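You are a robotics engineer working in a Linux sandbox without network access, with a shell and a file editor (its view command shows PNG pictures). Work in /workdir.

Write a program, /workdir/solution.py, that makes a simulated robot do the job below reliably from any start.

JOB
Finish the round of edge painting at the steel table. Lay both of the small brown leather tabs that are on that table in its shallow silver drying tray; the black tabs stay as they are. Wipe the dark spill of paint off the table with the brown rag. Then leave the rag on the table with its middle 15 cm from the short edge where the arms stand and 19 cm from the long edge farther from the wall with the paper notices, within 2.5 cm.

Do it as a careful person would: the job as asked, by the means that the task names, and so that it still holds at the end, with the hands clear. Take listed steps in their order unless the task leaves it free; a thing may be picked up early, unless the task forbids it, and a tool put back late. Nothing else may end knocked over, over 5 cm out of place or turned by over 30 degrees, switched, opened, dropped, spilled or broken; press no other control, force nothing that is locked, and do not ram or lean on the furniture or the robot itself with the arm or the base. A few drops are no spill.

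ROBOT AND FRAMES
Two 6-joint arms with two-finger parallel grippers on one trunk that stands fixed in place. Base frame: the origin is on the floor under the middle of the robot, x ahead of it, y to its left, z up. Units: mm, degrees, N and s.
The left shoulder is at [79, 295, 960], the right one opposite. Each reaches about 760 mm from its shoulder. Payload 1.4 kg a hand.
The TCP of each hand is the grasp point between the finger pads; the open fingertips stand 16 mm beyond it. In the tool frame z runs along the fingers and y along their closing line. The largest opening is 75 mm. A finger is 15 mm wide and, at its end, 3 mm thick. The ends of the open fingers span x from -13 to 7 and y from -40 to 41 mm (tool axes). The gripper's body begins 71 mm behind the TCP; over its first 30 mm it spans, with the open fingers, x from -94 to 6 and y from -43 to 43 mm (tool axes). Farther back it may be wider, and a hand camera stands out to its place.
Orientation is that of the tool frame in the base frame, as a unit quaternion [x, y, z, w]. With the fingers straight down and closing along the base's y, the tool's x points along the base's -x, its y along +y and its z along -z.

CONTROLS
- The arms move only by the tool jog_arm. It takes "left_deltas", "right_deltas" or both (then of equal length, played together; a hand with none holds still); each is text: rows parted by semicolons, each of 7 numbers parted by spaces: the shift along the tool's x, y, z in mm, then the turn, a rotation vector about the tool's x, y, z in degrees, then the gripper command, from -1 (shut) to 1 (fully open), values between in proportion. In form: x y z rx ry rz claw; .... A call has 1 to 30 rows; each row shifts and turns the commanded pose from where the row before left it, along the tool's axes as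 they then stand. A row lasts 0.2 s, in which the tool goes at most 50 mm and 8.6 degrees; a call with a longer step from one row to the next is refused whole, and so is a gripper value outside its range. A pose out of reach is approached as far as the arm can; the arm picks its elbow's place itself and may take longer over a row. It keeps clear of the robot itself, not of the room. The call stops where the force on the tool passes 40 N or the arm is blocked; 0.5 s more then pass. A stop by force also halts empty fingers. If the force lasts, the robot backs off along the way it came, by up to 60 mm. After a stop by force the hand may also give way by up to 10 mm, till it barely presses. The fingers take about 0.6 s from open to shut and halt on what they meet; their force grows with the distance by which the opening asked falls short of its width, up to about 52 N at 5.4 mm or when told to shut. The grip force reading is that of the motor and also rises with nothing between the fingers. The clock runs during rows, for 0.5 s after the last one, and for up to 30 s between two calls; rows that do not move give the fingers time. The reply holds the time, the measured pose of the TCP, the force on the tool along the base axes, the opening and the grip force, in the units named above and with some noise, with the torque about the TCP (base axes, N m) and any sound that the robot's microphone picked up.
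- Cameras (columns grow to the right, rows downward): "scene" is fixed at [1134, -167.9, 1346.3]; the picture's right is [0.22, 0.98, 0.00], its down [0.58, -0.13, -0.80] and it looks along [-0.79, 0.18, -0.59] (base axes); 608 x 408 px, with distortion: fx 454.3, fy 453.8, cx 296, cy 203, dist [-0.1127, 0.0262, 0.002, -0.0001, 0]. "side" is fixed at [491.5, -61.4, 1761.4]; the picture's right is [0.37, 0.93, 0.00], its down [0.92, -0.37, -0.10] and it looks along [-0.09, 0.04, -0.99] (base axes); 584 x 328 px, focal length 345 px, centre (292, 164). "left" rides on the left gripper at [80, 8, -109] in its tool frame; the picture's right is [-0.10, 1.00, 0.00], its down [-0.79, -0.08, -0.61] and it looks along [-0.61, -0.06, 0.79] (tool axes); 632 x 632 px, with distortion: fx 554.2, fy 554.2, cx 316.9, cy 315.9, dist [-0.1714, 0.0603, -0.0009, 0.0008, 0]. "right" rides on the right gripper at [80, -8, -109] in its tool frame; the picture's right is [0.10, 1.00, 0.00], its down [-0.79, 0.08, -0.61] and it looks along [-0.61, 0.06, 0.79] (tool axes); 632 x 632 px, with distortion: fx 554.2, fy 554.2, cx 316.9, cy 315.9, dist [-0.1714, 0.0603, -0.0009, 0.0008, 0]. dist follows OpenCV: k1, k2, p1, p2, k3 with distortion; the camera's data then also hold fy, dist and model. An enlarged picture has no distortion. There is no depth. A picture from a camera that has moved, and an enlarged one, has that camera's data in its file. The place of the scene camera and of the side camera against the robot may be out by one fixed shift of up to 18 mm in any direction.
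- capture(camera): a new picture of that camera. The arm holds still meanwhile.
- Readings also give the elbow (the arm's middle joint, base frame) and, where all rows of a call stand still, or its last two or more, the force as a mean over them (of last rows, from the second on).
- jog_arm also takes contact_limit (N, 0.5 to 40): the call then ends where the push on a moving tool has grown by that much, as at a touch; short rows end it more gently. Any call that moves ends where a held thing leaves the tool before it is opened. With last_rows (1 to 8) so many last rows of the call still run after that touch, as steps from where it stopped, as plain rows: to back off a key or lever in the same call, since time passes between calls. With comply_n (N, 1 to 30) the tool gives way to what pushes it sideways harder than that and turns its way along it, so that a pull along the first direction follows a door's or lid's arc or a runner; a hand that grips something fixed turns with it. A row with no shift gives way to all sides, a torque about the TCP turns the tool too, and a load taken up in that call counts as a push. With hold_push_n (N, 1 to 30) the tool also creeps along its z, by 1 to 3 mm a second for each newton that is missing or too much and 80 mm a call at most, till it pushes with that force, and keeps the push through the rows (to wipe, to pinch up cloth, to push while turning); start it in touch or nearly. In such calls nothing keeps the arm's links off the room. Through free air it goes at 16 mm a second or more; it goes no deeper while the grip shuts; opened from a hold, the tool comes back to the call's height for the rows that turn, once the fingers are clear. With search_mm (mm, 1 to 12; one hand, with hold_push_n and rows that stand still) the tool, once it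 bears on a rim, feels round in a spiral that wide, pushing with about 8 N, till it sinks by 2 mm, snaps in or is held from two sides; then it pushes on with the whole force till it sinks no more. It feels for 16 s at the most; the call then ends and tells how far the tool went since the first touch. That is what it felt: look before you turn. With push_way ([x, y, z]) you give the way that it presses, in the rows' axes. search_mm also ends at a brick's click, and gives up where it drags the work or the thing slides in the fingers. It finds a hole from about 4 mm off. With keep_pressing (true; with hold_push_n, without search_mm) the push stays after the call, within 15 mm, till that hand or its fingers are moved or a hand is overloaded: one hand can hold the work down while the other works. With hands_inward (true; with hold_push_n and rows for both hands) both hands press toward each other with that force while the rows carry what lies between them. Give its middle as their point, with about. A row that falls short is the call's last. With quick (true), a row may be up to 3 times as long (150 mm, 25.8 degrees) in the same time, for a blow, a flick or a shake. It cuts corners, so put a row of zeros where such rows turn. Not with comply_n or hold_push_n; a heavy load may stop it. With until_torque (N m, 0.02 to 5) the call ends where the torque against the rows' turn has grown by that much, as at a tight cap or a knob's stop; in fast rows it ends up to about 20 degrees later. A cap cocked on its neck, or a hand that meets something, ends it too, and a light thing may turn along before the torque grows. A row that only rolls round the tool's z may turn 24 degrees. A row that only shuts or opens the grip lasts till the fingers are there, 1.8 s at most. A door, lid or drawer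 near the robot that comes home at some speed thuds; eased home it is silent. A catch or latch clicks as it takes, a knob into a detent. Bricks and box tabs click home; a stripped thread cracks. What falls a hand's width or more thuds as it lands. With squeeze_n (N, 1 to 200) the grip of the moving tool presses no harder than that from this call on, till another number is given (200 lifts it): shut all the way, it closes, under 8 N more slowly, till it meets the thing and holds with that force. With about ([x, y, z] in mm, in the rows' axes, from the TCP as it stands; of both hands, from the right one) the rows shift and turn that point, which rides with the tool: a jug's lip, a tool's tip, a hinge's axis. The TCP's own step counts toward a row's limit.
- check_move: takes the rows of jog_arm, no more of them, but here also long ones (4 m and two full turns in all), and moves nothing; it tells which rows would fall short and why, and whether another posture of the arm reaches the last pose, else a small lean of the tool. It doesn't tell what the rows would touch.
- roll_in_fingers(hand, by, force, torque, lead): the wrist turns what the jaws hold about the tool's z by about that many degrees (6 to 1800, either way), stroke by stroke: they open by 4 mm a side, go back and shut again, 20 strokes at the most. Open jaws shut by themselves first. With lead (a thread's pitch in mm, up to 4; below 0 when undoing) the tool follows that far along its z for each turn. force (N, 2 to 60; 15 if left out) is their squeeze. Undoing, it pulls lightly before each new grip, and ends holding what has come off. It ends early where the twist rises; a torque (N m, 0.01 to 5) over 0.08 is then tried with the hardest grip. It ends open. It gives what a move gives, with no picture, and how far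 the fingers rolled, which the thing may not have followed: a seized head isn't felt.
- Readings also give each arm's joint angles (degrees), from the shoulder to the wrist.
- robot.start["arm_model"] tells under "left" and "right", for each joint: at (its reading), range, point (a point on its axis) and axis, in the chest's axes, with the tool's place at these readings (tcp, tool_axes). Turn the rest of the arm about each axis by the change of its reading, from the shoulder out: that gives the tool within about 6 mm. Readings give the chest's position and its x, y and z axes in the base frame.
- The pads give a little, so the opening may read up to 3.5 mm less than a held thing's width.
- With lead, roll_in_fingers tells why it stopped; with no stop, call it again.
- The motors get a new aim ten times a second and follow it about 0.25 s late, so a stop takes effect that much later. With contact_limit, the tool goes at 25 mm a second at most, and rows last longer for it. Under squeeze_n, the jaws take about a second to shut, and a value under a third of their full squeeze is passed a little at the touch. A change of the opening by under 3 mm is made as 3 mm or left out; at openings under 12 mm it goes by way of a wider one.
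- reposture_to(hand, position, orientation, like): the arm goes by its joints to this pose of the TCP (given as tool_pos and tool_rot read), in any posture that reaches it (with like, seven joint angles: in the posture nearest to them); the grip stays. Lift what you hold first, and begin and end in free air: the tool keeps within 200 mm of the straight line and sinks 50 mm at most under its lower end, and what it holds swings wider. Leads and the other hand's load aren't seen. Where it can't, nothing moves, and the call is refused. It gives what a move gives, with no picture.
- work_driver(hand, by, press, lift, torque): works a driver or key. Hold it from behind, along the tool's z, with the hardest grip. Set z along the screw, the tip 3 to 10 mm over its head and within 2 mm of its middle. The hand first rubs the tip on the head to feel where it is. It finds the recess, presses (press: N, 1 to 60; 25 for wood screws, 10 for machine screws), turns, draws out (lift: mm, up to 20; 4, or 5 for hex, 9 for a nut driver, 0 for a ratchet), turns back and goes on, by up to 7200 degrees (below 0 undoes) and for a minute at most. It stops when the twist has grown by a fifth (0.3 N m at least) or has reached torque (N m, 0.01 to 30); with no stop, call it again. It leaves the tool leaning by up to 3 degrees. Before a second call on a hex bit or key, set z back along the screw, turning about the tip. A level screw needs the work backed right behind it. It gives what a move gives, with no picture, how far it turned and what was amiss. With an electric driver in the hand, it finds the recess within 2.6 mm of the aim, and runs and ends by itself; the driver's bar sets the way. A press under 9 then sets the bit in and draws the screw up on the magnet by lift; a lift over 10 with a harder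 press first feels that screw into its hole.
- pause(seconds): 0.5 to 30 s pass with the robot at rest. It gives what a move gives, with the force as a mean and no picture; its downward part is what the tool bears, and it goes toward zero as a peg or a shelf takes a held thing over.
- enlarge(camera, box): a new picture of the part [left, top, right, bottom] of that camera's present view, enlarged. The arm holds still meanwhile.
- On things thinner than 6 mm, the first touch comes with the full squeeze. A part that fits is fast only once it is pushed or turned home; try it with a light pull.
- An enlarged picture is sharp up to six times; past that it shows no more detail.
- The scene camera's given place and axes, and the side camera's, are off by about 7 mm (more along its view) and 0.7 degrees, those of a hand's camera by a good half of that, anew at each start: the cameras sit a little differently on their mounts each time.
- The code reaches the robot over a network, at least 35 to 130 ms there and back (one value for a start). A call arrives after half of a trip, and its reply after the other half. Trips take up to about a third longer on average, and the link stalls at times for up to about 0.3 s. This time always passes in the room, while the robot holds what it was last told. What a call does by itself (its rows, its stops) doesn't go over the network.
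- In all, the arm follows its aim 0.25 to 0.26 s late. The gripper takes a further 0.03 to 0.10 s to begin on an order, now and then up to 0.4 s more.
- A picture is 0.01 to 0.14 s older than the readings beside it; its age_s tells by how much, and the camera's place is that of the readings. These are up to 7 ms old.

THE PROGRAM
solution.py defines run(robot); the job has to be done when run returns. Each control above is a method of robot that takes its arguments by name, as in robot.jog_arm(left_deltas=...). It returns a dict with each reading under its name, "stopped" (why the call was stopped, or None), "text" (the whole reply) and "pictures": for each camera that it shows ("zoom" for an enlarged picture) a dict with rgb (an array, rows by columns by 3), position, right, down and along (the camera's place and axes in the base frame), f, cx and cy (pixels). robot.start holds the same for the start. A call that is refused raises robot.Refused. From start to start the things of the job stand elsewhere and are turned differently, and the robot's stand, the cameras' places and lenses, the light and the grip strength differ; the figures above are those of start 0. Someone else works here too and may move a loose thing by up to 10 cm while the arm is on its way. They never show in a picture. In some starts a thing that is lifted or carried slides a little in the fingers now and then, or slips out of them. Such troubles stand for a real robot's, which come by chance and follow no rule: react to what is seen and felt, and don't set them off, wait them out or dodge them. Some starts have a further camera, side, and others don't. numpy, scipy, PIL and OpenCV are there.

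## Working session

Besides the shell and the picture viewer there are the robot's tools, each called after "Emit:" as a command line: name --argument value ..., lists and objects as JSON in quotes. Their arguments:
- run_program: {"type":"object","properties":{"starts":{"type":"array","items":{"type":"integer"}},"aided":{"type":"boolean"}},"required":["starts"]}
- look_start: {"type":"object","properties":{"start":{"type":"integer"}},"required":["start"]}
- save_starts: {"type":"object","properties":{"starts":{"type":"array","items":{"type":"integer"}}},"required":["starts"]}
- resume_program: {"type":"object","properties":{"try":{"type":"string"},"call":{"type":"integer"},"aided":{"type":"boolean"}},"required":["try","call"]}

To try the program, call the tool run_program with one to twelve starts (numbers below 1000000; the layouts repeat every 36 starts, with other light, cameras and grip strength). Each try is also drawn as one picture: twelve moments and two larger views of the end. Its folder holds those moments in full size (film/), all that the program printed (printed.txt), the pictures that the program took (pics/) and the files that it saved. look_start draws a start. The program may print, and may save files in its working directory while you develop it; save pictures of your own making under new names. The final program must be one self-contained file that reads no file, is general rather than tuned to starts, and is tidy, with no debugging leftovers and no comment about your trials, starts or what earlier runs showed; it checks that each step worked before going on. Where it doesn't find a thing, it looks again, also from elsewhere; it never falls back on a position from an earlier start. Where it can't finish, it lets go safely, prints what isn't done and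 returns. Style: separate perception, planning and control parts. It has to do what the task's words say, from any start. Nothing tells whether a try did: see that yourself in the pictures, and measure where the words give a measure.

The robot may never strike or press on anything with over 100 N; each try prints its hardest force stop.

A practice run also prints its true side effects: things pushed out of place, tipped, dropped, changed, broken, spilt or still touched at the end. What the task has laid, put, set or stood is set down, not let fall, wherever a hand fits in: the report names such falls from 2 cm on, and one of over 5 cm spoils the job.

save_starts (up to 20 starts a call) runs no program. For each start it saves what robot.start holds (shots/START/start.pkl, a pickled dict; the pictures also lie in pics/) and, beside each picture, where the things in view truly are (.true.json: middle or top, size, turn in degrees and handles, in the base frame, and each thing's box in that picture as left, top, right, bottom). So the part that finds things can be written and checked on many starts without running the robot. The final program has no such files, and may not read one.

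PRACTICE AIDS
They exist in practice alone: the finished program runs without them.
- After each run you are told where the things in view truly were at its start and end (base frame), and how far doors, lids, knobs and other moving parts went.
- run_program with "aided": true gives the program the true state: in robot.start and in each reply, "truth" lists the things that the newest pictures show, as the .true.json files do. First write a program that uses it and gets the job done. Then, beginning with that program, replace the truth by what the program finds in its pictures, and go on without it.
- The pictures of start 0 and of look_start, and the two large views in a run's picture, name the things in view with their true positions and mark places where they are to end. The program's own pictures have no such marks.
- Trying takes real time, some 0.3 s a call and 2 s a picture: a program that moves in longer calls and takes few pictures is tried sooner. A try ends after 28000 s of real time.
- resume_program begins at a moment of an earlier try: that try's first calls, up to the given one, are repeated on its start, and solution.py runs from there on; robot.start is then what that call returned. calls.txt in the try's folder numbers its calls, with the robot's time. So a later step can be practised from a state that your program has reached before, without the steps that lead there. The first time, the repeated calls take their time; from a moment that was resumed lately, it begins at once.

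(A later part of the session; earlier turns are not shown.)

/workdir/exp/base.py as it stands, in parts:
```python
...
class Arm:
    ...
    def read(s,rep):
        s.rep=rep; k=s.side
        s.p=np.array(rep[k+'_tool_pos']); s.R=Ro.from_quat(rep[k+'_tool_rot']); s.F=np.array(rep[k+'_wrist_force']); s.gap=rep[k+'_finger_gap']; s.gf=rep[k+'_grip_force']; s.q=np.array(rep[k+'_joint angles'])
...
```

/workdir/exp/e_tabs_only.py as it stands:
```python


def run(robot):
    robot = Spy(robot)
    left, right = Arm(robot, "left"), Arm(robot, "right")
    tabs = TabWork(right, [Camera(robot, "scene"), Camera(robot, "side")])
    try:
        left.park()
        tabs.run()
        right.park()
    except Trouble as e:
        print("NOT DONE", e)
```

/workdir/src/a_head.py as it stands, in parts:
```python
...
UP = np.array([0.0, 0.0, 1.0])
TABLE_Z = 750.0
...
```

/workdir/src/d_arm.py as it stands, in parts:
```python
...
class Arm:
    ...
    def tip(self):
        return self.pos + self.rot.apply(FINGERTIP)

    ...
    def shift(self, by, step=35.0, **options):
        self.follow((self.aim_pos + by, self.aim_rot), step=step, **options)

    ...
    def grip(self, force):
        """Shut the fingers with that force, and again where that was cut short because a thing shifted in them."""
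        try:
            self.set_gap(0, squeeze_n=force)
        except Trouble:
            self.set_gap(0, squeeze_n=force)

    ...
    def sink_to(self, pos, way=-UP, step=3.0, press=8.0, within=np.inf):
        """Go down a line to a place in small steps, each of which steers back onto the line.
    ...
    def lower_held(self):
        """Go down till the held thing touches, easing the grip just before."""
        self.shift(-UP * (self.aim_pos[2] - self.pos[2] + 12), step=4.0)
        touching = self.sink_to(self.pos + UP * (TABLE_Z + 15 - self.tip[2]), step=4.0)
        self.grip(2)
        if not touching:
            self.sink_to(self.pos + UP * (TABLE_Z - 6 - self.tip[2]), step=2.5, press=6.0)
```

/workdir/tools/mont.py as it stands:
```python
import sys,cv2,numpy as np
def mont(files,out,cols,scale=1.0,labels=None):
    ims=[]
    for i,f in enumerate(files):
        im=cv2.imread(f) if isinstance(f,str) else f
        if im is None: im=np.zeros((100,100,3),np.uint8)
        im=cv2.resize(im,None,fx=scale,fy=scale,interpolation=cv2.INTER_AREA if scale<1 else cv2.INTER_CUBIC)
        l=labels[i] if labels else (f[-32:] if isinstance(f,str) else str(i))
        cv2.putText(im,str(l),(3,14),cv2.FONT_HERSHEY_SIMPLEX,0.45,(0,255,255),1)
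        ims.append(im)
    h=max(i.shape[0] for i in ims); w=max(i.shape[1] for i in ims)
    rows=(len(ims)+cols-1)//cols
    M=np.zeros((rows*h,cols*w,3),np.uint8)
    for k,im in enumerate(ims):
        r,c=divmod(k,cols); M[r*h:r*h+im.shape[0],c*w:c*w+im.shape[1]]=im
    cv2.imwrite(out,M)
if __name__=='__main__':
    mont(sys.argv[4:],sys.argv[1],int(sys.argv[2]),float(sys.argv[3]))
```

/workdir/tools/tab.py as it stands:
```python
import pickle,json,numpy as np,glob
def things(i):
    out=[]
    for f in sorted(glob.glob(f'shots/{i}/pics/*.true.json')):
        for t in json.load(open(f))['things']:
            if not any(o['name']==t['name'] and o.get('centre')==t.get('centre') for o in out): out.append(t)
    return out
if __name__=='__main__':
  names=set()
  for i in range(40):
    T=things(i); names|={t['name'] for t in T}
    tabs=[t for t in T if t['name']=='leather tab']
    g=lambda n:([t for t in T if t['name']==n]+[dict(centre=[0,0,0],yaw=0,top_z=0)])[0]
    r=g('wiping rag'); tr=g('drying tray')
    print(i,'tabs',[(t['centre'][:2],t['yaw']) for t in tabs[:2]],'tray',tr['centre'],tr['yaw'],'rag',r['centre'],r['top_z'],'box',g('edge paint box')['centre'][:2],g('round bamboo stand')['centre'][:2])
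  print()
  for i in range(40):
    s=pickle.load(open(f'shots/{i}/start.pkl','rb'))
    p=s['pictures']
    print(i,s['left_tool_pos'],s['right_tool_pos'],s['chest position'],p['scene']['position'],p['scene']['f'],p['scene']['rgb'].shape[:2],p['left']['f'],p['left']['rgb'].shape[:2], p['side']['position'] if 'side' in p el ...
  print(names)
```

```bash
cd /workdir; grep -n -E "carry_over|let_go|sink_to|set_gap|find_tray|STOP|NOTE" runs/060_start5049/trace.txt | sed -n 1,90p | cut -c1-200; head -c 1500 runs/060_start5049/calls.txt
```

```text
1:[  0    0.0] let_go None left tip [321.3 230.9 951.1] lag [0. 0. 0.] gap 75.1 lean 0
2:[  1    2.0] let_go None right tip [ 265.6  -73.5 1000.3] lag [0. 0. 0.] gap 75.1 lean 1
3:[  2    2.0] find_tray -> Flat([ 615. -195.  766.] yaw 0 tilt [0. 0.])
6:[  9    9.6] find_tray -> Flat([ 588.3 -188.6  766. ] yaw -3 tilt [0. 0.])
20:[ 37   29.0] find_tray -> Flat([ 594.8 -198.   766. ] yaw -3 tilt [0. 0.])
23:[ 40   31.9] find_tray -> Flat([ 612.7 -194.   766. ] yaw 0 tilt [0. 0.])
28:[ 47   38.4]    NOTE ['right hand out of reach, approached as far as the arm can: row 8 (row 8: joint 4 at its end (1 is at the shoulder); short by 11.0 mm and 4.0 degrees)']
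30:[ 47   38.4] let_go None right tip [430.1 -28.1 872.7] lag [0. 0. 0.] gap 30.5 lean 4
33:[ 54   43.3] find_tray -> Flat([ 597.7 -199.2  766. ] yaw -3 tilt [0. 0.])
46:[ 80   63.5] set_gap None right tip [420.1  34.1 802. ] lag [ 1.3 -2.7  0.8] gap 21.9 lean 5
47:[ 87   72.5] sink_to False right tip [417.6  37.8 764.7] lag [ 2.5 -0.2  3.6] gap 21.9 lean 6
51:[105   89.1] sink_to True right tip [418.5  37.9 751.1] lag [ 6.1  3.1 11. ] gap 21.9 lean 7
53:[106   92.0] set_gap None right tip [413.   37.1 751. ] lag [ 0.9  2.3 10.9] gap 1.9 lean 6
54:[107   93.8] set_gap None right tip [413.  37. 751.] lag [ 0.9  2.2 10.9] gap 1.9 lean 6
58:[116  102.1] carry_over tip [ 523.8 -134.8  790.6] lag [ 2.3 -0.3  2.6] gap 1.9 lean 6
59:[117  102.1] find_tray -> Flat([ 598.6 -196.9  766. ] yaw 3 tilt [0. 0.])
60:[125  105.3] carry_over tip [ 567.3 -198.1  792.2] lag [3.5 0.8 4.1] gap 1.9 lean 13
61:[126  105.3] find_tray -> Flat([ 595.5 -196.1  766. ] yaw 3 tilt [0. 0.])
62:[132  113.5] sink_to False right tip [ 569.6 -197.9  764.9] lag [3.1 0.4 4.2] gap 1.9 lean 12
63:[133  115.5] set_gap None right tip [ 569.1 -198.   764.5] lag [2.7 0.3 3.8] gap 1.9 lean 12
64:[141  124.1] sink_to True right tip [ 569.6 -198.   752.3] lag [ 5.1 -0.2 11.6] gap 1.9 lean 12
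65:[142  126.2] set_gap None right tip [ 571.6 -198.5  752.5] lag [ 7.  -0.7 11.8] gap 24.8 lean 13
66:[150  136.9] sink_to False right tip [ 563.8 -172.7  758.9] lag [ 0.8 -1.1 -0.9] gap 24.8 lean 12
67:[152  139.6] let_go None right tip [ 551.1 -175.   832.4] lag [ 0.3 -0.3 -6.9] gap 24.8 lean 11
68:[152  139.6] let_go None right tip [ 551.1 -175.   832.4] lag [ 0.3 -0.3 -6.9] gap 24.8 lean 11
71:[159  143.0] find_tray -> Flat([ 598.8 -189.3  766. ] yaw -3 tilt [0. 0.])
86:[190  165.7] set_gap None right tip [369.8 -31.3 802.2] lag [0.5 0.2 1.3] gap 21.6 lean 6
87:[197  174.8] sink_to False right tip [367.3 -32.9 762.4] lag [0.8 1.1 2. ] gap 21.6 lean 6
91:[214  190.3] sink_to True right tip [368.8 -30.9 749.5] lag [6.6 5.1 8.5] gap 21.6 lean 6
93:[215  192.6] set_gap None right tip [366.5 -32.5 749.5] lag [4.3 3.6 8.5] gap 15.1 lean 6
94:[216  194.4] set_gap None right tip [366.5 -33.  749.4] lag [4.3 3.2 8.4] gap 14.3 lean 6
98:[231  204.0] carry_over tip [ 573.2 -143.2  791.1] lag [1.9 1.2 3.1] gap 14.3 lean 18
99:[232  204.0] find_tray -> None
101:[235  206.1] find_tray -> Flat([ 599.  -186.7  766. ] yaw -3 tilt [0. 0.])
102:[252  210.9] carry_over tip [ 639.5 -186.9  798.2] lag [ 5.2  1.8 10. ] gap 14.3 lean 31
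103:[253  210.9] find_tray -> Flat([ 594. -186.  766.] yaw 3 tilt [0. 0.])
104:[261  221.5] sink_to False right tip [ 636.  -187.5  764.2] lag [1.7 1.  6.2] gap 14.3 lean 30
105:[262  223.3] set_gap None right tip [ 637.7 -187.3  763.3] lag [3.3 1.2 5.2] gap 15.1 lean 30
106:[266  227.6] sink_to True right tip [ 638.9 -187.3  760.5] lag [ 3.3  1.1 12.4] gap 15.1 lean 31
107:[267  229.7] set_gap None right tip [ 639.4 -187.   760.3] lag [ 3.8  1.4 12.2] gap 25.1 lean 31
108:[269  232.6] let_go None right tip [ 625.5 -189.6  833.9] lag [ 2.4  1.2 -7.2] gap 25.1 lean 30
109:[269  232.6] let_go None right tip [ 625.5 -189.6  833.9] lag [ 2.4  1.2 -7.2] gap 25.1 lean 30
112:[276  236.5] find_tray -> Flat([ 596.9 -187.2  766. ] yaw -3 tilt [0. 0.])
114:[276  236.5] let_go None right tip [ 499.  -200.7  913.8] lag [ 3.2 -0.1 -5.3] gap 74.5 lean 12
124:[291  249.2] let_go None left tip [414.4 366.  905.7] lag [-1.4 -1.5  1.7] gap 75.1 lean 0
134:[316  274.0] sink_to True left tip [442.2 187.2 758. ] lag [ 2.2 -1.2 16. ] gap 59.9 lean 1
135:[317  275.9] set_gap None left tip [442.3 187.3 756.4] lag [ 2.3 -1.1 14.4] gap 59.9 lean 1
136:[318  278.9] set_gap None left tip [443.5 185.9 755.8] lag [ 3.4 -2.4 13.8] gap 11.1 lean 1
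137:[319  280.8] set_gap None left tip [443.5 186.  755.8] lag [ 3.4 -2.3 13.8] gap 11.1 lean 1
152:[347  322.8] set_gap None left tip [456.5 410.1 756.8] lag [ 8.2 -6.2  6.8] gap 59.4 lean 2
153:[350  327.1] let_go None left tip [432.6 409.8 832.8] lag [-1.1 -1.1 -6.2] gap 59.7 lean 1
160:[360  333.9] let_go None left tip [418.5 238.2 903.7] lag [-1.3  0.1 -0.3] gap 74.8 lean 0
161:[360  333.9] let_go None left tip [418.5 238.2 903.7] lag [-1.3  0.1 -0.3] gap 74.8 lean 0
180:[393  364.9] sink_to True left tip [452.8 414.8 755.7] lag [ 7.6  1.2 18.7] gap 59.7 lean 1
181:[394  366.8] set_gap None left tip [452.7 414.9 755.4] lag [ 7.5  1.3 18.4] gap 59.7 lean 1
182:[395  369.6] set_gap None left tip [451.4 414.9 755. ] lag [ 6.2  1.4 18. ] gap 11.1 lean 1
183:[396  371.5] set_gap None left tip [451.4 414.9 755. ] lag [ 6.2  1.4 18. ] gap 11.1 lean 1
186:[400  378.2] set_gap None left tip [459.3 331.9 756.1] lag [ 7.7 11.8 11.1] gap 59.4 lean 3
187:[403  382.4] let_go None left tip [434.  323.  832.7] lag [-2.8  1.  -6.3] gap 59.7 lean 1
188:[403  382.4] let_go None left tip [434.  323.  832.7] lag [-2.8  1.  -6.3] gap 59.7 lean 1
201:[415  391.2] let_go None left tip [ 291.   324.6 1007.8] lag [ 1.7  1.2 -1.2] gap 74.8 lean 0
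1 2.0 s jog_arm
2 2.2 s capture
3 5.1 s check_move
4 5.2 s check_move
5 5.4 s check_move
6 8.2 s jog_arm
7 8.4 s capture
8 9.6 s pause
9 9.8 s capture
10 10.2 s check_move
11 11.9 s jog_arm
12 12.0 s capture
13 13.2 s pause
14 13.4 s capture
15 14.5 s jog_arm
16 14.7 s check_move
17 17.3 s jog_arm
18 17.5 s capture
19 18.7 s pause
20 18.9 s capture
21 19.1 s check_move
22 20.7 s jog_arm
23 20.9 s capture
24 22.1 s pause
25 22.3 s capture
26 22.5 s enlarge
27 22.8 s capture
28 24.0 s pause
29 24.2 s capture
30 24.4 s enlarge
31 24.8 s check_move
32 24.9 s check_move
33 25.1 s check_move
34 27.6 s jog_arm
35 27.8 s capture
36 29.0 s pause
37 29.1 s capture
38 29.7 s check_move
39 31.9 s jog_arm
40 32.1 s capture
41 32.5 s check_move
42 34.2 s jog_arm
43 34.4 s capture
44 35.6 s pause
45 35.7 s capture
46 36.0 s check_move
47 38.4 s jog_arm
48 38.6 s check_move
49 38.7 s check_move
50 38.9 s check_move
51 41.9 s jog_arm
52 42.1 s capture
53 43.3 s pause
54 43.5 s capture
55 44.0 s check_move
56 44.1 s check_move
57 46.4 s jog_arm
58 46.5 s capture
59 47.8 s pause
60 47.9 s capture
61 48.1 s check_move
62 48.3 s check_move
63 50.1 s jog_arm
64 50.3 s capture
65 51.5 s pause
66 51.7 s capture
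67 51.9 s enlarge
68 52.3 s check_move
69 54.7 s jog_arm
70 54.9 s capture
71 56.1 s pause
72 56.2 s capture
73 56.5 s check_move
74 56.6 s check_move
75 59.5 s jog_arm
76 59.6 s capture
77 60.9 s pause
78 61.0 s capture
79 61.3 s enlarge
80 63.5 s jog_arm
81 65.2 s jog_arm
82 66.5 s jog_arm
```

```bash
cd /workdir; cat tools/lib.py tools/ends.py; ls runs/056_start4044; ls exp
```

```text
import sys,glob,json,pickle,os; sys.path.insert(0,'/workdir/tools')
from mont import mont
exec(''.join(open(f).read() for f in sorted(glob.glob('/workdir/src/*.py'))))
np.set_printoptions(precision=2,suppress=True,linewidth=200)
def pic(f):
    j=json.load(open(f[:-4]+'.json')); j['rgb']=cv2.imread(f)[...,::-1].copy(); return j
def bgr(v): return np.uint8(np.clip(v.rgb[...,::-1],0,255)).copy()
def start(i): return pickle.load(open(f'/workdir/shots/{i}/start.pkl','rb'))
from tab import things

_s0=start(0)
def _mount(side):
    p=_s0['pictures'][side]; R=Rotation.from_quat(_s0[side+'_tool_rot']); C=Rotation.from_matrix(np.array([p['right'],p['down'],p['along']]).T)
    return R.inv().apply(np.array(p['position'])-_s0[side+'_tool_pos']),R.inv()*C
def hand_pose(p,side):
    t,M=_mount(side); R=Rotation.from_matrix(np.array([p['right'],p['down'],p['along']]).T)*M.inv()
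    return np.array(p['position'])-R.apply(t),R
def hview(f,gap=75,off=(0,0,0)):
    side='left' if 'left' in os.path.basename(f) else 'right'; p=pic(f); pos,R=hand_pose(p,side)
    return View(p,R.apply(off),None,[pos+R.apply(b) for b in hand_bodies(gap)])
def num(f): return int(os.path.basename(f).split('_')[0])
def pics(run,kind): return sorted(glob.glob(f'runs/{run}/pics/*_{kind}.png'),key=num)
def tabletop(i):
    t=[t for t in things(i) if t['name']=='drying tray'][0]; return np.array(t['centre'])-[600,-245,758]
import sys,glob,cv2,numpy as np
fs=[sorted(glob.glob(r+'/film/*.png'))[-1] for p in sys.argv[1:] for r in sorted(glob.glob('runs/'+p+'_*'))]
ims=[]
for f in fs:
    im=cv2.imread(f); h,w=im.shape[:2]; im=im[int(h*.38):,int(w*.12):int(w*.95)]; im=cv2.resize(im,(400,200),interpolation=cv2.INTER_AREA)
    cv2.putText(im,f.split('/')[1],(3,14),0,0.5,(0,255,255),1); ims.append(im)
while len(ims)%4: ims.append(ims[0]*0)
cv2.imwrite('view/ends.png',np.vstack([np.hstack(ims[i:i+4]) for i in range(0,len(ims),4)]))
calls.txt
film
film.png
pics
printed.txt
solution.py
base.py
dev.py
e1.py
e2.py
e3.py
e4.py
e5.py
e6.py
e7.py
e8.py
e_drop.py
e_grip.py
e_grip2.py
e_grip3.py
e_grip4.py
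e_grip5.py
e_lean.py
e_noside_mover.py
e_pop.py
e_res.py
e_short.py
e_tabs_only.py
e_thin.py
e_traysee.py
final_056.py
final_candidate_1.py
last_full.py
spy.py
src_ctx3
src_ctx9
```

```bash
cd /workdir; python3 - <<'E'
p='src/d_arm.py'; s=open(p).read()
old='''        """Go down till the held thing touches, easing the grip just before."""
        self.shift(-UP * (self.aim_pos[2] - self.pos[2] + 12), step=4.0)
        touching = self.sink_to(self.pos + UP * (TABLE_Z + 15 - self.tip[2]), step=4.0)
        self.grip(2)
        if not touching:
            self.sink_to(self.pos + UP * (TABLE_Z - 6 - self.tip[2]), step=2.5, press=6.0)
'''
new='''        """Go down till the held thing touches, easing the grip just before, and then bear on it no longer."""
        self.shift(-UP * (self.aim_pos[2] - self.pos[2] + 12), step=4.0)
        touching = self.sink_to(self.pos + UP * (TABLE_Z + 15 - self.tip[2]), step=4.0)
        self.grip(2)
        if not touching:
            self.sink_to(self.pos + UP * (TABLE_Z - 6 - self.tip[2]), step=2.5, press=6.0)
        clear = self.pos + 2.5 * UP     # fingers that open while they press drag along what is under them
        self.shift(UP * (self.pos[2] - self.aim_pos[2]), step=4.0)
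        self.sink_to(clear, UP, step=2.0, press=np.inf)
'''
assert old in s
open(p,'w').write(s.replace(old,new))
E
./build.sh exp/dev.py exp/e_tabs_only.py
```

```text
1405 solution.py
```

Emit:
run_program --starts '[4044,4045,4046,4047,4049,4052,5049,5040]'

```text
start 4044: the program ran to its end; ended at 210 s after 252 calls; force stops 0; side effects: none; picture: runs/061_start4044/film.png
truly, at the start (base frame, mm): leather tab middle [442.0, -135.0, 751.0], turned -90.0 degrees; drying tray middle [650.0, -295.0, 758.0], turned 0.0 degrees; leather tab middle [466.0, -58.0, 751.0], turned 145.0 degrees; wiping rag middle [486.0, 93.0, 760.0], its own corners [[407.0, 137.0, 759.0], [412.0, 41.0, 762.0], [560.0, 20.0, 757.0], [552.0, 113.0, 760.0]], 39% lying open; steel table top [980.0, 30.0, 750.0], turned -90.0 degrees; pink paint box flap middle [414.0, -202.0, 807.0], turned to -0.0 degrees (shut 0.0, open 115.0); edge paint box middle [410.0, -244.0, 788.0], turned -95.0 degrees; pink box roller middle [408.0, -274.0, 794.0], turned to 0.0 degrees (shut 0.0, open 360.0); leather tab middle [390.0, -118.0, 751.0], turned -58.0 degrees; round bamboo stand middle [424.0, -249.0, 759.0], turned -90.0 degrees; leather tab middle [469.0, -146.0, 754.0], turned -45.0 degrees; leather tab middle [475.0, -168.0, 755.0], turned -63.0 degrees; leather tab middle [473.0, -132.0, 753.0], turned -13.0 degrees; leather tab middle [482.0, -126.0, 759.0], turned 2.0 degrees; leather tab middle [479.0, -128.0, 755.0], turned -7.0 degrees; leather tab middle [484.0, -156.0, 752.0], turned 20.0 degrees
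truly, at the end (base frame, mm): leather tab middle [664.0, -291.0, 753.0], turned 179.0 degrees; drying tray middle [652.0, -295.0, 758.0], turned 0.0 degrees; leather tab middle [599.0, -281.0, 753.0], turned 179.0 degrees; wiping rag middle [486.0, 93.0, 760.0], its own corners [[407.0, 137.0, 759.0], [412.0, 41.0, 762.0], [560.0, 20.0, 757.0], [552.0, 113.0, 760.0]], 39% lying open; steel table top [980.0, 30.0, 750.0], turned -90.0 degrees; pink box roller middle [408.0, -274.0, 794.0], turned to 0.0 degrees (shut 0.0, open 360.0); edge paint box middle [410.0, -244.0, 788.0], turned -95.0 degrees; pink paint box flap middle [414.0, -202.0, 807.0], turned to -0.0 degrees (shut 0.0, open 115.0); round bamboo stand middle [424.0, -249.0, 759.0], turned -90.0 degrees; leather tab middle [390.0, -118.0, 751.0], turned -58.0 degrees; leather tab middle [494.0, -187.0, 755.0], turned -35.0 degrees; leather tab middle [475.0, -168.0, 755.0], turned -63.0 degrees; leather tab middle [510.0, -194.0, 761.0], turned 11.0 degrees; leather tab middle [489.0, -173.0, 752.0], turned 10.0 degrees; leather tab middle [523.0, -196.0, 759.0], turned -12.0 degrees; leather tab middle [534.0, -214.0, 753.0], turned -30.0 degrees
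truly, parts that move: pink paint box flap turns from 0 (shut) to 115 (open) degrees: -0 at the start, -0 to -0 on the way, -0 at the end; pink box roller turns from 0 (shut) to 360 (open) degrees: 0 at the start, 0 to 0 on the way, 0 at the end

start 4045: the program ran to its end; ended at 211 s after 220 calls; force stops 0; side effects: none; picture: runs/061_start4045/film.png
truly, at the start (base frame, mm): leather tab middle [342.0, -135.0, 751.0], turned -90.0 degrees; drying tray middle [550.0, -295.0, 758.0], turned 0.0 degrees; leather tab middle [372.0, -65.0, 751.0], turned -90.0 degrees; wiping rag middle [386.0, 93.0, 760.0], its own corners [[307.0, 137.0, 759.0], [312.0, 41.0, 762.0], [460.0, 20.0, 757.0], [452.0, 113.0, 760.0]], 39% lying open; steel table top [880.0, 30.0, 750.0], turned -90.0 degrees; pink paint box flap middle [314.0, -202.0, 807.0], turned to -0.0 degrees (shut 0.0, open 115.0); leather tab middle [290.0, -118.0, 751.0], turned -58.0 degrees; edge paint box middle [310.0, -244.0, 788.0], turned -95.0 degrees; leather tab middle [382.0, -126.0, 759.0], turned 2.0 degrees; leather tab middle [369.0, -146.0, 754.0], turned -45.0 degrees; leather tab middle [379.0, -128.0, 755.0], turned -7.0 degrees; leather tab middle [376.0, -102.0, 754.0], turned 37.0 degrees; leather tab middle [373.0, -132.0, 753.0], turned -13.0 degrees; leather tab middle [391.0, -95.0, 758.0], turned 54.0 degrees; leather tab middle [393.0, -149.0, 759.0], turned -43.0 degrees; leather tab middle [377.0, -108.0, 751.0], turned 51.0 degrees
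truly, at the end (base frame, mm): leather tab middle [581.0, -296.0, 753.0], turned -90.0 degrees; drying tray middle [550.0, -295.0, 758.0], turned 0.0 degrees; leather tab middle [516.0, -300.0, 753.0], turned -179.0 degrees; wiping rag middle [386.0, 93.0, 760.0], its own corners [[307.0, 137.0, 759.0], [312.0, 41.0, 762.0], [460.0, 20.0, 757.0], [452.0, 113.0, 760.0]], 39% lying open; steel table top [880.0, 30.0, 750.0], turned -90.0 degrees; pink box roller middle [308.0, -274.0, 794.0], turned to 0.0 degrees (shut 0.0, open 360.0); edge paint box middle [310.0, -244.0, 788.0], turned -95.0 degrees; pink paint box flap middle [314.0, -202.0, 807.0], turned to -0.0 degrees (shut 0.0, open 115.0); round bamboo stand middle [324.0, -249.0, 759.0], turned -90.0 degrees; leather tab middle [410.0, -194.0, 761.0], turned 11.0 degrees; leather tab middle [394.0, -186.0, 755.0], turned -35.0 degrees; leather tab middle [420.0, -203.0, 753.0], turned 18.0 degrees; leather tab middle [434.0, -214.0, 753.0], turned -30.0 degrees; leather tab middle [423.0, -196.0, 759.0], turned -12.0 degrees; leather tab middle [375.0, -168.0, 755.0], turned -63.0 degrees; leather tab middle [389.0, -173.0, 752.0], turned 10.0 degrees
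truly, parts that move: pink paint box flap turns from 0 (shut) to 115 (open) degrees: -0 at the start, -0 to -0 on the way, -0 at the end; pink box roller turns from 0 (shut) to 360 (open) degrees: 0 at the start, 0 to 0 on the way, 0 at the end

start 4046: the program ran to its end; ended at 213 s after 260 calls; force stops 0; side effects: none; picture: runs/061_start4046/film.png
truly, at the start (base frame, mm): leather tab middle [342.0, -85.0, 751.0], turned -90.0 degrees; drying tray middle [550.0, -245.0, 758.0], turned 0.0 degrees; leather tab middle [366.0, -8.0, 751.0], turned -145.0 degrees; wiping rag middle [386.0, 143.0, 760.0], its own corners [[307.0, 187.0, 759.0], [312.0, 91.0, 762.0], [460.0, 70.0, 757.0], [452.0, 163.0, 760.0]], 39% lying open; steel table top [880.0, 80.0, 750.0], turned -90.0 degrees; pink paint box flap middle [314.0, -152.0, 807.0], turned to -0.0 degrees (shut 0.0, open 115.0); leather tab middle [290.0, -68.0, 751.0], turned -58.0 degrees; edge paint box middle [310.0, -194.0, 788.0], turned -95.0 degrees; leather tab middle [274.0, 7.0, 751.0], turned -88.0 degrees; leather tab middle [297.0, 14.0, 751.0], turned -66.0 degrees; leather tab middle [320.0, 3.0, 751.0], turned -68.0 degrees; pink box roller middle [308.0, -224.0, 794.0], turned to 0.0 degrees (shut 0.0, open 360.0); leather tab middle [369.0, -96.0, 754.0], turned -45.0 degrees; leather tab middle [382.0, -76.0, 759.0], turned 2.0 degrees; leather tab middle [376.0, -52.0, 754.0], turned 37.0 degrees; leather tab middle [379.0, -78.0, 755.0], turned -7.0 degrees
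truly, at the end (base frame, mm): leather tab middle [557.0, -246.0, 753.0], turned -86.0 degrees; drying tray middle [550.0, -245.0, 758.0], turned 0.0 degrees; leather tab middle [502.0, -251.0, 753.0], turned -176.0 degrees; wiping rag middle [386.0, 143.0, 760.0], its own corners [[307.0, 187.0, 759.0], [312.0, 91.0, 762.0], [460.0, 70.0, 757.0], [452.0, 163.0, 760.0]], 39% lying open; steel table top [880.0, 80.0, 750.0], turned -90.0 degrees; pink box roller middle [308.0, -224.0, 794.0], turned to 0.0 degrees (shut 0.0, open 360.0); edge paint box middle [310.0, -194.0, 788.0], turned -95.0 degrees; round bamboo stand middle [324.0, -199.0, 759.0], turned -90.0 degrees; pink paint box flap middle [314.0, -152.0, 807.0], turned to -0.0 degrees (shut 0.0, open 115.0); leather tab middle [410.0, -144.0, 761.0], turned 11.0 degrees; leather tab middle [434.0, -164.0, 753.0], turned -30.0 degrees; leather tab middle [420.0, -153.0, 753.0], turned 18.0 degrees; leather tab middle [394.0, -136.0, 755.0], turned -35.0 degrees; leather tab middle [423.0, -146.0, 759.0], turned -12.0 degrees; leather tab middle [375.0, -118.0, 755.0], turned -63.0 degrees; leather tab middle [389.0, -123.0, 752.0], turned 10.0 degrees
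truly, parts that move: pink paint box flap turns from 0 (shut) to 115 (open) degrees: -0 at the start, -0 to -0 on the way, -0 at the end; pink box roller turns from 0 (shut) to 360 (open) degrees: 0 at the start, 0 to 0 on the way, 0 at the end

start 4047: the program ran to its end; ended at 208 s after 229 calls; force stops 0; side effects: none; picture: runs/061_start4047/film.png
truly, at the start (base frame, mm): leather tab middle [324.0, -137.0, 751.0], turned 134.0 degrees; drying tray middle [550.0, -295.0, 758.0], turned 0.0 degrees; leather tab middle [372.0, -65.0, 751.0], turned -90.0 degrees; wiping rag middle [386.0, 93.0, 760.0], its own corners [[307.0, 137.0, 759.0], [312.0, 41.0, 762.0], [460.0, 20.0, 757.0], [452.0, 113.0, 760.0]], 39% lying open; steel table top [880.0, 30.0, 750.0], turned -90.0 degrees; pink paint box flap middle [314.0, -202.0, 807.0], turned to -0.0 degrees (shut 0.0, open 115.0); edge paint box middle [310.0, -244.0, 788.0], turned -95.0 degrees; pink box roller middle [308.0, -274.0, 794.0], turned to 0.0 degrees (shut 0.0, open 360.0); leather tab middle [375.0, -168.0, 755.0], turned -63.0 degrees; leather tab middle [393.0, -149.0, 759.0], turned -43.0 degrees; leather tab middle [369.0, -146.0, 754.0], turned -45.0 degrees; leather tab middle [410.0, -194.0, 761.0], turned 11.0 degrees; leather tab middle [382.0, -126.0, 759.0], turned 2.0 degrees; leather tab middle [391.0, -145.0, 756.0], turned 31.0 degrees; leather tab middle [394.0, -186.0, 755.0], turned -35.0 degrees; leather tab middle [389.0, -173.0, 752.0], turned 10.0 degrees
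truly, at the end (base frame, mm): leather tab middle [573.0, -279.0, 753.0], turned -3.0 degrees; drying tray middle [550.0, -295.0, 758.0], turned 0.0 degrees; leather tab middle [518.0, -295.0, 753.0], turned 177.0 degrees; wiping rag middle [386.0, 93.0, 760.0], its own corners [[307.0, 137.0, 759.0], [312.0, 41.0, 762.0], [460.0, 20.0, 757.0], [452.0, 113.0, 760.0]], 39% lying open; steel table top [880.0, 30.0, 750.0], turned -90.0 degrees; pink box roller middle [308.0, -274.0, 794.0], turned to 0.0 degrees (shut 0.0, open 360.0); edge paint box middle [310.0, -244.0, 788.0], turned -95.0 degrees; pink paint box flap middle [314.0, -202.0, 807.0], turned to -0.0 degrees (shut 0.0, open 115.0); round bamboo stand middle [324.0, -249.0, 759.0], turned -90.0 degrees; leather tab middle [410.0, -194.0, 761.0], turned 11.0 degrees; leather tab middle [394.0, -186.0, 755.0], turned -35.0 degrees; leather tab middle [420.0, -203.0, 753.0], turned 18.0 degrees; leather tab middle [434.0, -214.0, 753.0], turned -30.0 degrees; leather tab middle [423.0, -196.0, 759.0], turned -12.0 degrees; leather tab middle [375.0, -168.0, 755.0], turned -63.0 degrees; leather tab middle [389.0, -173.0, 752.0], turned 10.0 degrees
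truly, parts that move: pink paint box flap turns from 0 (shut) to 115 (open) degrees: -0 at the start, -0 to -0 on the way, -0 at the end; pink box roller turns from 0 (shut) to 360 (open) degrees: 0 at the start, 0 to 0 on the way, 0 at the end

start 4049: the program ran to its end; ended at 197 s after 231 calls; force stops 0; side effects: none; picture: runs/061_start4049/film.png
truly, at the start (base frame, mm): leather tab middle [342.0, -35.0, 751.0], turned -90.0 degrees; drying tray middle [550.0, -195.0, 758.0], turned 0.0 degrees; leather tab middle [372.0, 35.0, 751.0], turned -90.0 degrees; wiping rag middle [386.0, 193.0, 760.0], its own corners [[307.0, 237.0, 759.0], [312.0, 141.0, 762.0], [460.0, 120.0, 757.0], [452.0, 213.0, 760.0]], 39% lying open; steel table top [880.0, 130.0, 750.0], turned -90.0 degrees; pink paint box flap middle [314.0, -102.0, 807.0], turned to -0.0 degrees (shut 0.0, open 115.0); edge paint box middle [310.0, -144.0, 788.0], turned -95.0 degrees; pink box roller middle [308.0, -174.0, 794.0], turned to 0.0 degrees (shut 0.0, open 360.0); leather tab middle [375.0, -68.0, 755.0], turned -63.0 degrees; leather tab middle [369.0, -46.0, 754.0], turned -45.0 degrees; leather tab middle [393.0, -48.0, 759.0], turned -43.0 degrees; round bamboo stand middle [324.0, -148.0, 759.0], turned -90.0 degrees; leather tab middle [382.0, -25.0, 759.0], turned 2.0 degrees; leather tab middle [384.0, -56.0, 752.0], turned 20.0 degrees; leather tab middle [379.0, -28.0, 755.0], turned -7.0 degrees; leather tab middle [373.0, -32.0, 753.0], turned -13.0 degrees
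truly, at the end (base frame, mm): leather tab middle [567.0, -196.0, 753.0], turned -167.0 degrees; drying tray middle [549.0, -195.0, 758.0], turned 0.0 degrees; leather tab middle [509.0, -191.0, 753.0], turned -165.0 degrees; wiping rag middle [386.0, 193.0, 760.0], its own corners [[307.0, 237.0, 759.0], [312.0, 141.0, 762.0], [460.0, 120.0, 757.0], [452.0, 213.0, 760.0]], 39% lying open; steel table top [880.0, 130.0, 750.0], turned -90.0 degrees; pink box roller middle [308.0, -174.0, 794.0], turned to 0.0 degrees (shut 0.0, open 360.0); edge paint box middle [310.0, -144.0, 788.0], turned -95.0 degrees; round bamboo stand middle [324.0, -148.0, 759.0], turned -90.0 degrees; pink paint box flap middle [314.0, -102.0, 807.0], turned to -0.0 degrees (shut 0.0, open 115.0); leather tab middle [449.0, 126.0, 751.0], turned -45.0 degrees; leather tab middle [434.0, -114.0, 753.0], turned -30.0 degrees; leather tab middle [296.0, 64.0, 751.0], turned -66.0 degrees; leather tab middle [410.0, -94.0, 761.0], turned 11.0 degrees; leather tab middle [274.0, 57.0, 751.0], turned -88.0 degrees; leather tab middle [394.0, -87.0, 755.0], turned -35.0 degrees; leather tab middle [423.0, -96.0, 759.0], turned -12.0 degrees
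truly, parts that move: pink paint box flap turns from 0 (shut) to 115 (open) degrees: -0 at the start, -0 to -0 on the way, -0 at the end; pink box roller turns from 0 (shut) to 360 (open) degrees: 0 at the start, 0 to 0 on the way, 0 at the end

start 4052: the program ran to its end; ended at 221 s after 251 calls; force stops 0; side effects: none; picture: runs/061_start4052/film.png
truly, at the start (base frame, mm): leather tab middle [442.0, -135.0, 751.0], turned -90.0 degrees; drying tray middle [650.0, -295.0, 758.0], turned 0.0 degrees; leather tab middle [472.0, -65.0, 751.0], turned -90.0 degrees; wiping rag middle [486.0, 93.0, 760.0], its own corners [[407.0, 137.0, 759.0], [412.0, 41.0, 762.0], [560.0, 20.0, 757.0], [552.0, 113.0, 760.0]], 39% lying open; steel table top [980.0, 30.0, 750.0], turned -90.0 degrees; pink paint box flap middle [414.0, -202.0, 807.0], turned to -0.0 degrees (shut 0.0, open 115.0); leather tab middle [390.0, -118.0, 751.0], turned -58.0 degrees; leather tab middle [374.0, -43.0, 751.0], turned -88.0 degrees; leather tab middle [396.0, -36.0, 751.0], turned -66.0 degrees; edge paint box middle [410.0, -244.0, 788.0], turned -95.0 degrees; leather tab middle [420.0, -47.0, 751.0], turned -68.0 degrees; pink box roller middle [408.0, -274.0, 794.0], turned to 0.0 degrees (shut 0.0, open 360.0); leather tab middle [469.0, -146.0, 754.0], turned -45.0 degrees; leather tab middle [473.0, -132.0, 753.0], turned -13.0 degrees; leather tab middle [476.0, -102.0, 754.0], turned 37.0 degrees; leather tab middle [482.0, -126.0, 759.0], turned 2.0 degrees
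truly, at the end (base frame, mm): leather tab middle [698.0, -297.0, 753.0], turned -87.0 degrees; drying tray middle [655.0, -295.0, 758.0], turned 0.0 degrees; leather tab middle [621.0, -295.0, 753.0], turned -179.0 degrees; wiping rag middle [486.0, 93.0, 760.0], its own corners [[407.0, 137.0, 759.0], [412.0, 41.0, 762.0], [560.0, 20.0, 757.0], [552.0, 113.0, 760.0]], 39% lying open; steel table top [980.0, 30.0, 750.0], turned -90.0 degrees; pink box roller middle [408.0, -274.0, 794.0], turned to 0.0 degrees (shut 0.0, open 360.0); edge paint box middle [410.0, -244.0, 788.0], turned -95.0 degrees; pink paint box flap middle [414.0, -202.0, 807.0], turned to -0.0 degrees (shut 0.0, open 115.0); round bamboo stand middle [424.0, -249.0, 759.0], turned -90.0 degrees; leather tab middle [390.0, -118.0, 751.0], turned -58.0 degrees; leather tab middle [494.0, -187.0, 755.0], turned -35.0 degrees; leather tab middle [475.0, -168.0, 755.0], turned -63.0 degrees; leather tab middle [510.0, -194.0, 761.0], turned 11.0 degrees; leather tab middle [489.0, -173.0, 752.0], turned 10.0 degrees; leather tab middle [523.0, -196.0, 759.0], turned -12.0 degrees; leather tab middle [469.0, -146.0, 754.0], turned -45.0 degrees
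truly, parts that move: pink paint box flap turns from 0 (shut) to 115 (open) degrees: -0 at the start, -0 to -0 on the way, -0 at the end; pink box roller turns from 0 (shut) to 360 (open) degrees: 0 at the start, 0 to 0 on the way, 0 at the end

start 5049: the program ran to its end; ended at 239 s after 273 calls; force stops 0; side effects: none; picture: runs/061_start5049/film.png
truly, at the start (base frame, mm): leather tab middle [372.0, -31.0, 751.0], turned -72.0 degrees; drying tray middle [600.0, -195.0, 758.0], turned 0.0 degrees; leather tab middle [422.0, 35.0, 751.0], turned -90.0 degrees; wiping rag middle [436.0, 193.0, 760.0], its own corners [[357.0, 237.0, 759.0], [362.0, 141.0, 762.0], [510.0, 120.0, 757.0], [502.0, 213.0, 760.0]], 39% lying open; steel table top [930.0, 130.0, 750.0], turned -90.0 degrees; pink paint box flap middle [364.0, -102.0, 807.0], turned to -0.0 degrees (shut 0.0, open 115.0); edge paint box middle [360.0, -144.0, 788.0], turned -95.0 degrees; pink box roller middle [358.0, -174.0, 794.0], turned to 0.0 degrees (shut 0.0, open 360.0); leather tab middle [347.0, 64.0, 751.0], turned -66.0 degrees; leather tab middle [340.0, -18.0, 751.0], turned -58.0 degrees; leather tab middle [324.0, 57.0, 751.0], turned -88.0 degrees; leather tab middle [370.0, 53.0, 751.0], turned -68.0 degrees; round bamboo stand middle [374.0, -149.0, 759.0], turned -90.0 degrees; leather tab middle [439.0, 77.0, 751.0], turned -40.0 degrees; leather tab middle [499.0, 126.0, 751.0], turned -45.0 degrees; leather tab middle [447.0, 64.0, 753.0], turned -79.0 degrees
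truly, at the end (base frame, mm): leather tab middle [560.0, -197.0, 753.0], turned -166.0 degrees; drying tray middle [597.0, -196.0, 758.0], turned 0.0 degrees; leather tab middle [622.0, -202.0, 753.0], turned -169.0 degrees; wiping rag middle [436.0, 193.0, 760.0], its own corners [[357.0, 237.0, 759.0], [362.0, 141.0, 762.0], [510.0, 120.0, 757.0], [502.0, 213.0, 760.0]], 39% lying open; steel table top [930.0, 130.0, 750.0], turned -90.0 degrees; pink box roller middle [358.0, -174.0, 794.0], turned to 0.0 degrees (shut 0.0, open 360.0); edge paint box middle [360.0, -144.0, 788.0], turned -95.0 degrees; round bamboo stand middle [374.0, -149.0, 759.0], turned -90.0 degrees; pink paint box flap middle [364.0, -102.0, 807.0], turned to -0.0 degrees (shut 0.0, open 115.0); leather tab middle [347.0, 64.0, 751.0], turned -66.0 degrees; leather tab middle [324.0, 57.0, 751.0], turned -88.0 degrees; leather tab middle [499.0, 126.0, 751.0], turned -45.0 degrees; leather tab middle [370.0, 53.0, 751.0], turned -68.0 degrees; leather tab middle [460.0, -94.0, 761.0], turned 11.0 degrees; leather tab middle [484.0, -114.0, 753.0], turned -30.0 degrees; leather tab middle [444.0, -86.0, 755.0], turned -35.0 degrees
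truly, parts that move: pink paint box flap turns from 0 (shut) to 115 (open) degrees: -0 at the start, -0 to -0 on the way, -0 at the end; pink box roller turns from 0 (shut) to 360 (open) degrees: 0 at the start, 0 to 0 on the way, 0 at the end

start 5040: the program ran to its end; ended at 195 s after 237 calls; force stops 0; side effects: none; picture: runs/061_start5040/film.png
truly, at the start (base frame, mm): leather tab middle [392.0, -85.0, 751.0], turned -90.0 degrees; drying tray middle [600.0, -245.0, 758.0], turned 0.0 degrees; leather tab middle [410.0, -10.0, 751.0], turned 156.0 degrees; wiping rag middle [436.0, 143.0, 760.0], its own corners [[357.0, 187.0, 759.0], [362.0, 91.0, 762.0], [510.0, 70.0, 757.0], [502.0, 163.0, 760.0]], 39% lying open; steel table top [930.0, 80.0, 750.0], turned -90.0 degrees; pink paint box flap middle [364.0, -152.0, 807.0], turned to -0.0 degrees (shut 0.0, open 115.0); edge paint box middle [360.0, -194.0, 788.0], turned -95.0 degrees; pink box roller middle [358.0, -224.0, 794.0], turned to 0.0 degrees (shut 0.0, open 360.0); leather tab middle [340.0, -68.0, 751.0], turned -58.0 degrees; round bamboo stand middle [374.0, -199.0, 759.0], turned -90.0 degrees; leather tab middle [419.0, -96.0, 754.0], turned -45.0 degrees; leather tab middle [425.0, -118.0, 755.0], turned -63.0 degrees; leather tab middle [432.0, -76.0, 759.0], turned 2.0 degrees; leather tab middle [423.0, -82.0, 753.0], turned -13.0 degrees; leather tab middle [429.0, -78.0, 755.0], turned -7.0 degrees; leather tab middle [443.0, -99.0, 759.0], turned -43.0 degrees
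truly, at the end (base frame, mm): leather tab middle [638.0, -254.0, 753.0], turned -175.0 degrees; drying tray middle [599.0, -245.0, 758.0], turned 0.0 degrees; leather tab middle [568.0, -246.0, 753.0], turned -173.0 degrees; wiping rag middle [436.0, 143.0, 760.0], its own corners [[357.0, 187.0, 759.0], [362.0, 91.0, 762.0], [510.0, 70.0, 757.0], [502.0, 163.0, 760.0]], 39% lying open; steel table top [930.0, 80.0, 750.0], turned -90.0 degrees; pink box roller middle [358.0, -224.0, 794.0], turned to 0.0 degrees (shut 0.0, open 360.0); edge paint box middle [360.0, -194.0, 788.0], turned -95.0 degrees; round bamboo stand middle [374.0, -199.0, 759.0], turned -90.0 degrees; pink paint box flap middle [364.0, -152.0, 807.0], turned to -0.0 degrees (shut 0.0, open 115.0); leather tab middle [444.0, -137.0, 755.0], turned -35.0 degrees; leather tab middle [460.0, -144.0, 761.0], turned 11.0 degrees; leather tab middle [470.0, -153.0, 753.0], turned 18.0 degrees; leather tab middle [484.0, -164.0, 753.0], turned -30.0 degrees; leather tab middle [425.0, -118.0, 755.0], turned -63.0 degrees; leather tab middle [473.0, -146.0, 759.0], turned -12.0 degrees; leather tab middle [475.0, -136.0, 755.0], turned -127.0 degrees
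truly, parts that move: pink paint box flap turns from 0 (shut) to 115 (open) degrees: -0 at the start, -0 to -0 on the way, -0 at the end; pink box roller turns from 0 (shut) to 360 (open) degrees: 0 at the start, 0 to 0 on the way, 0 at the end
```

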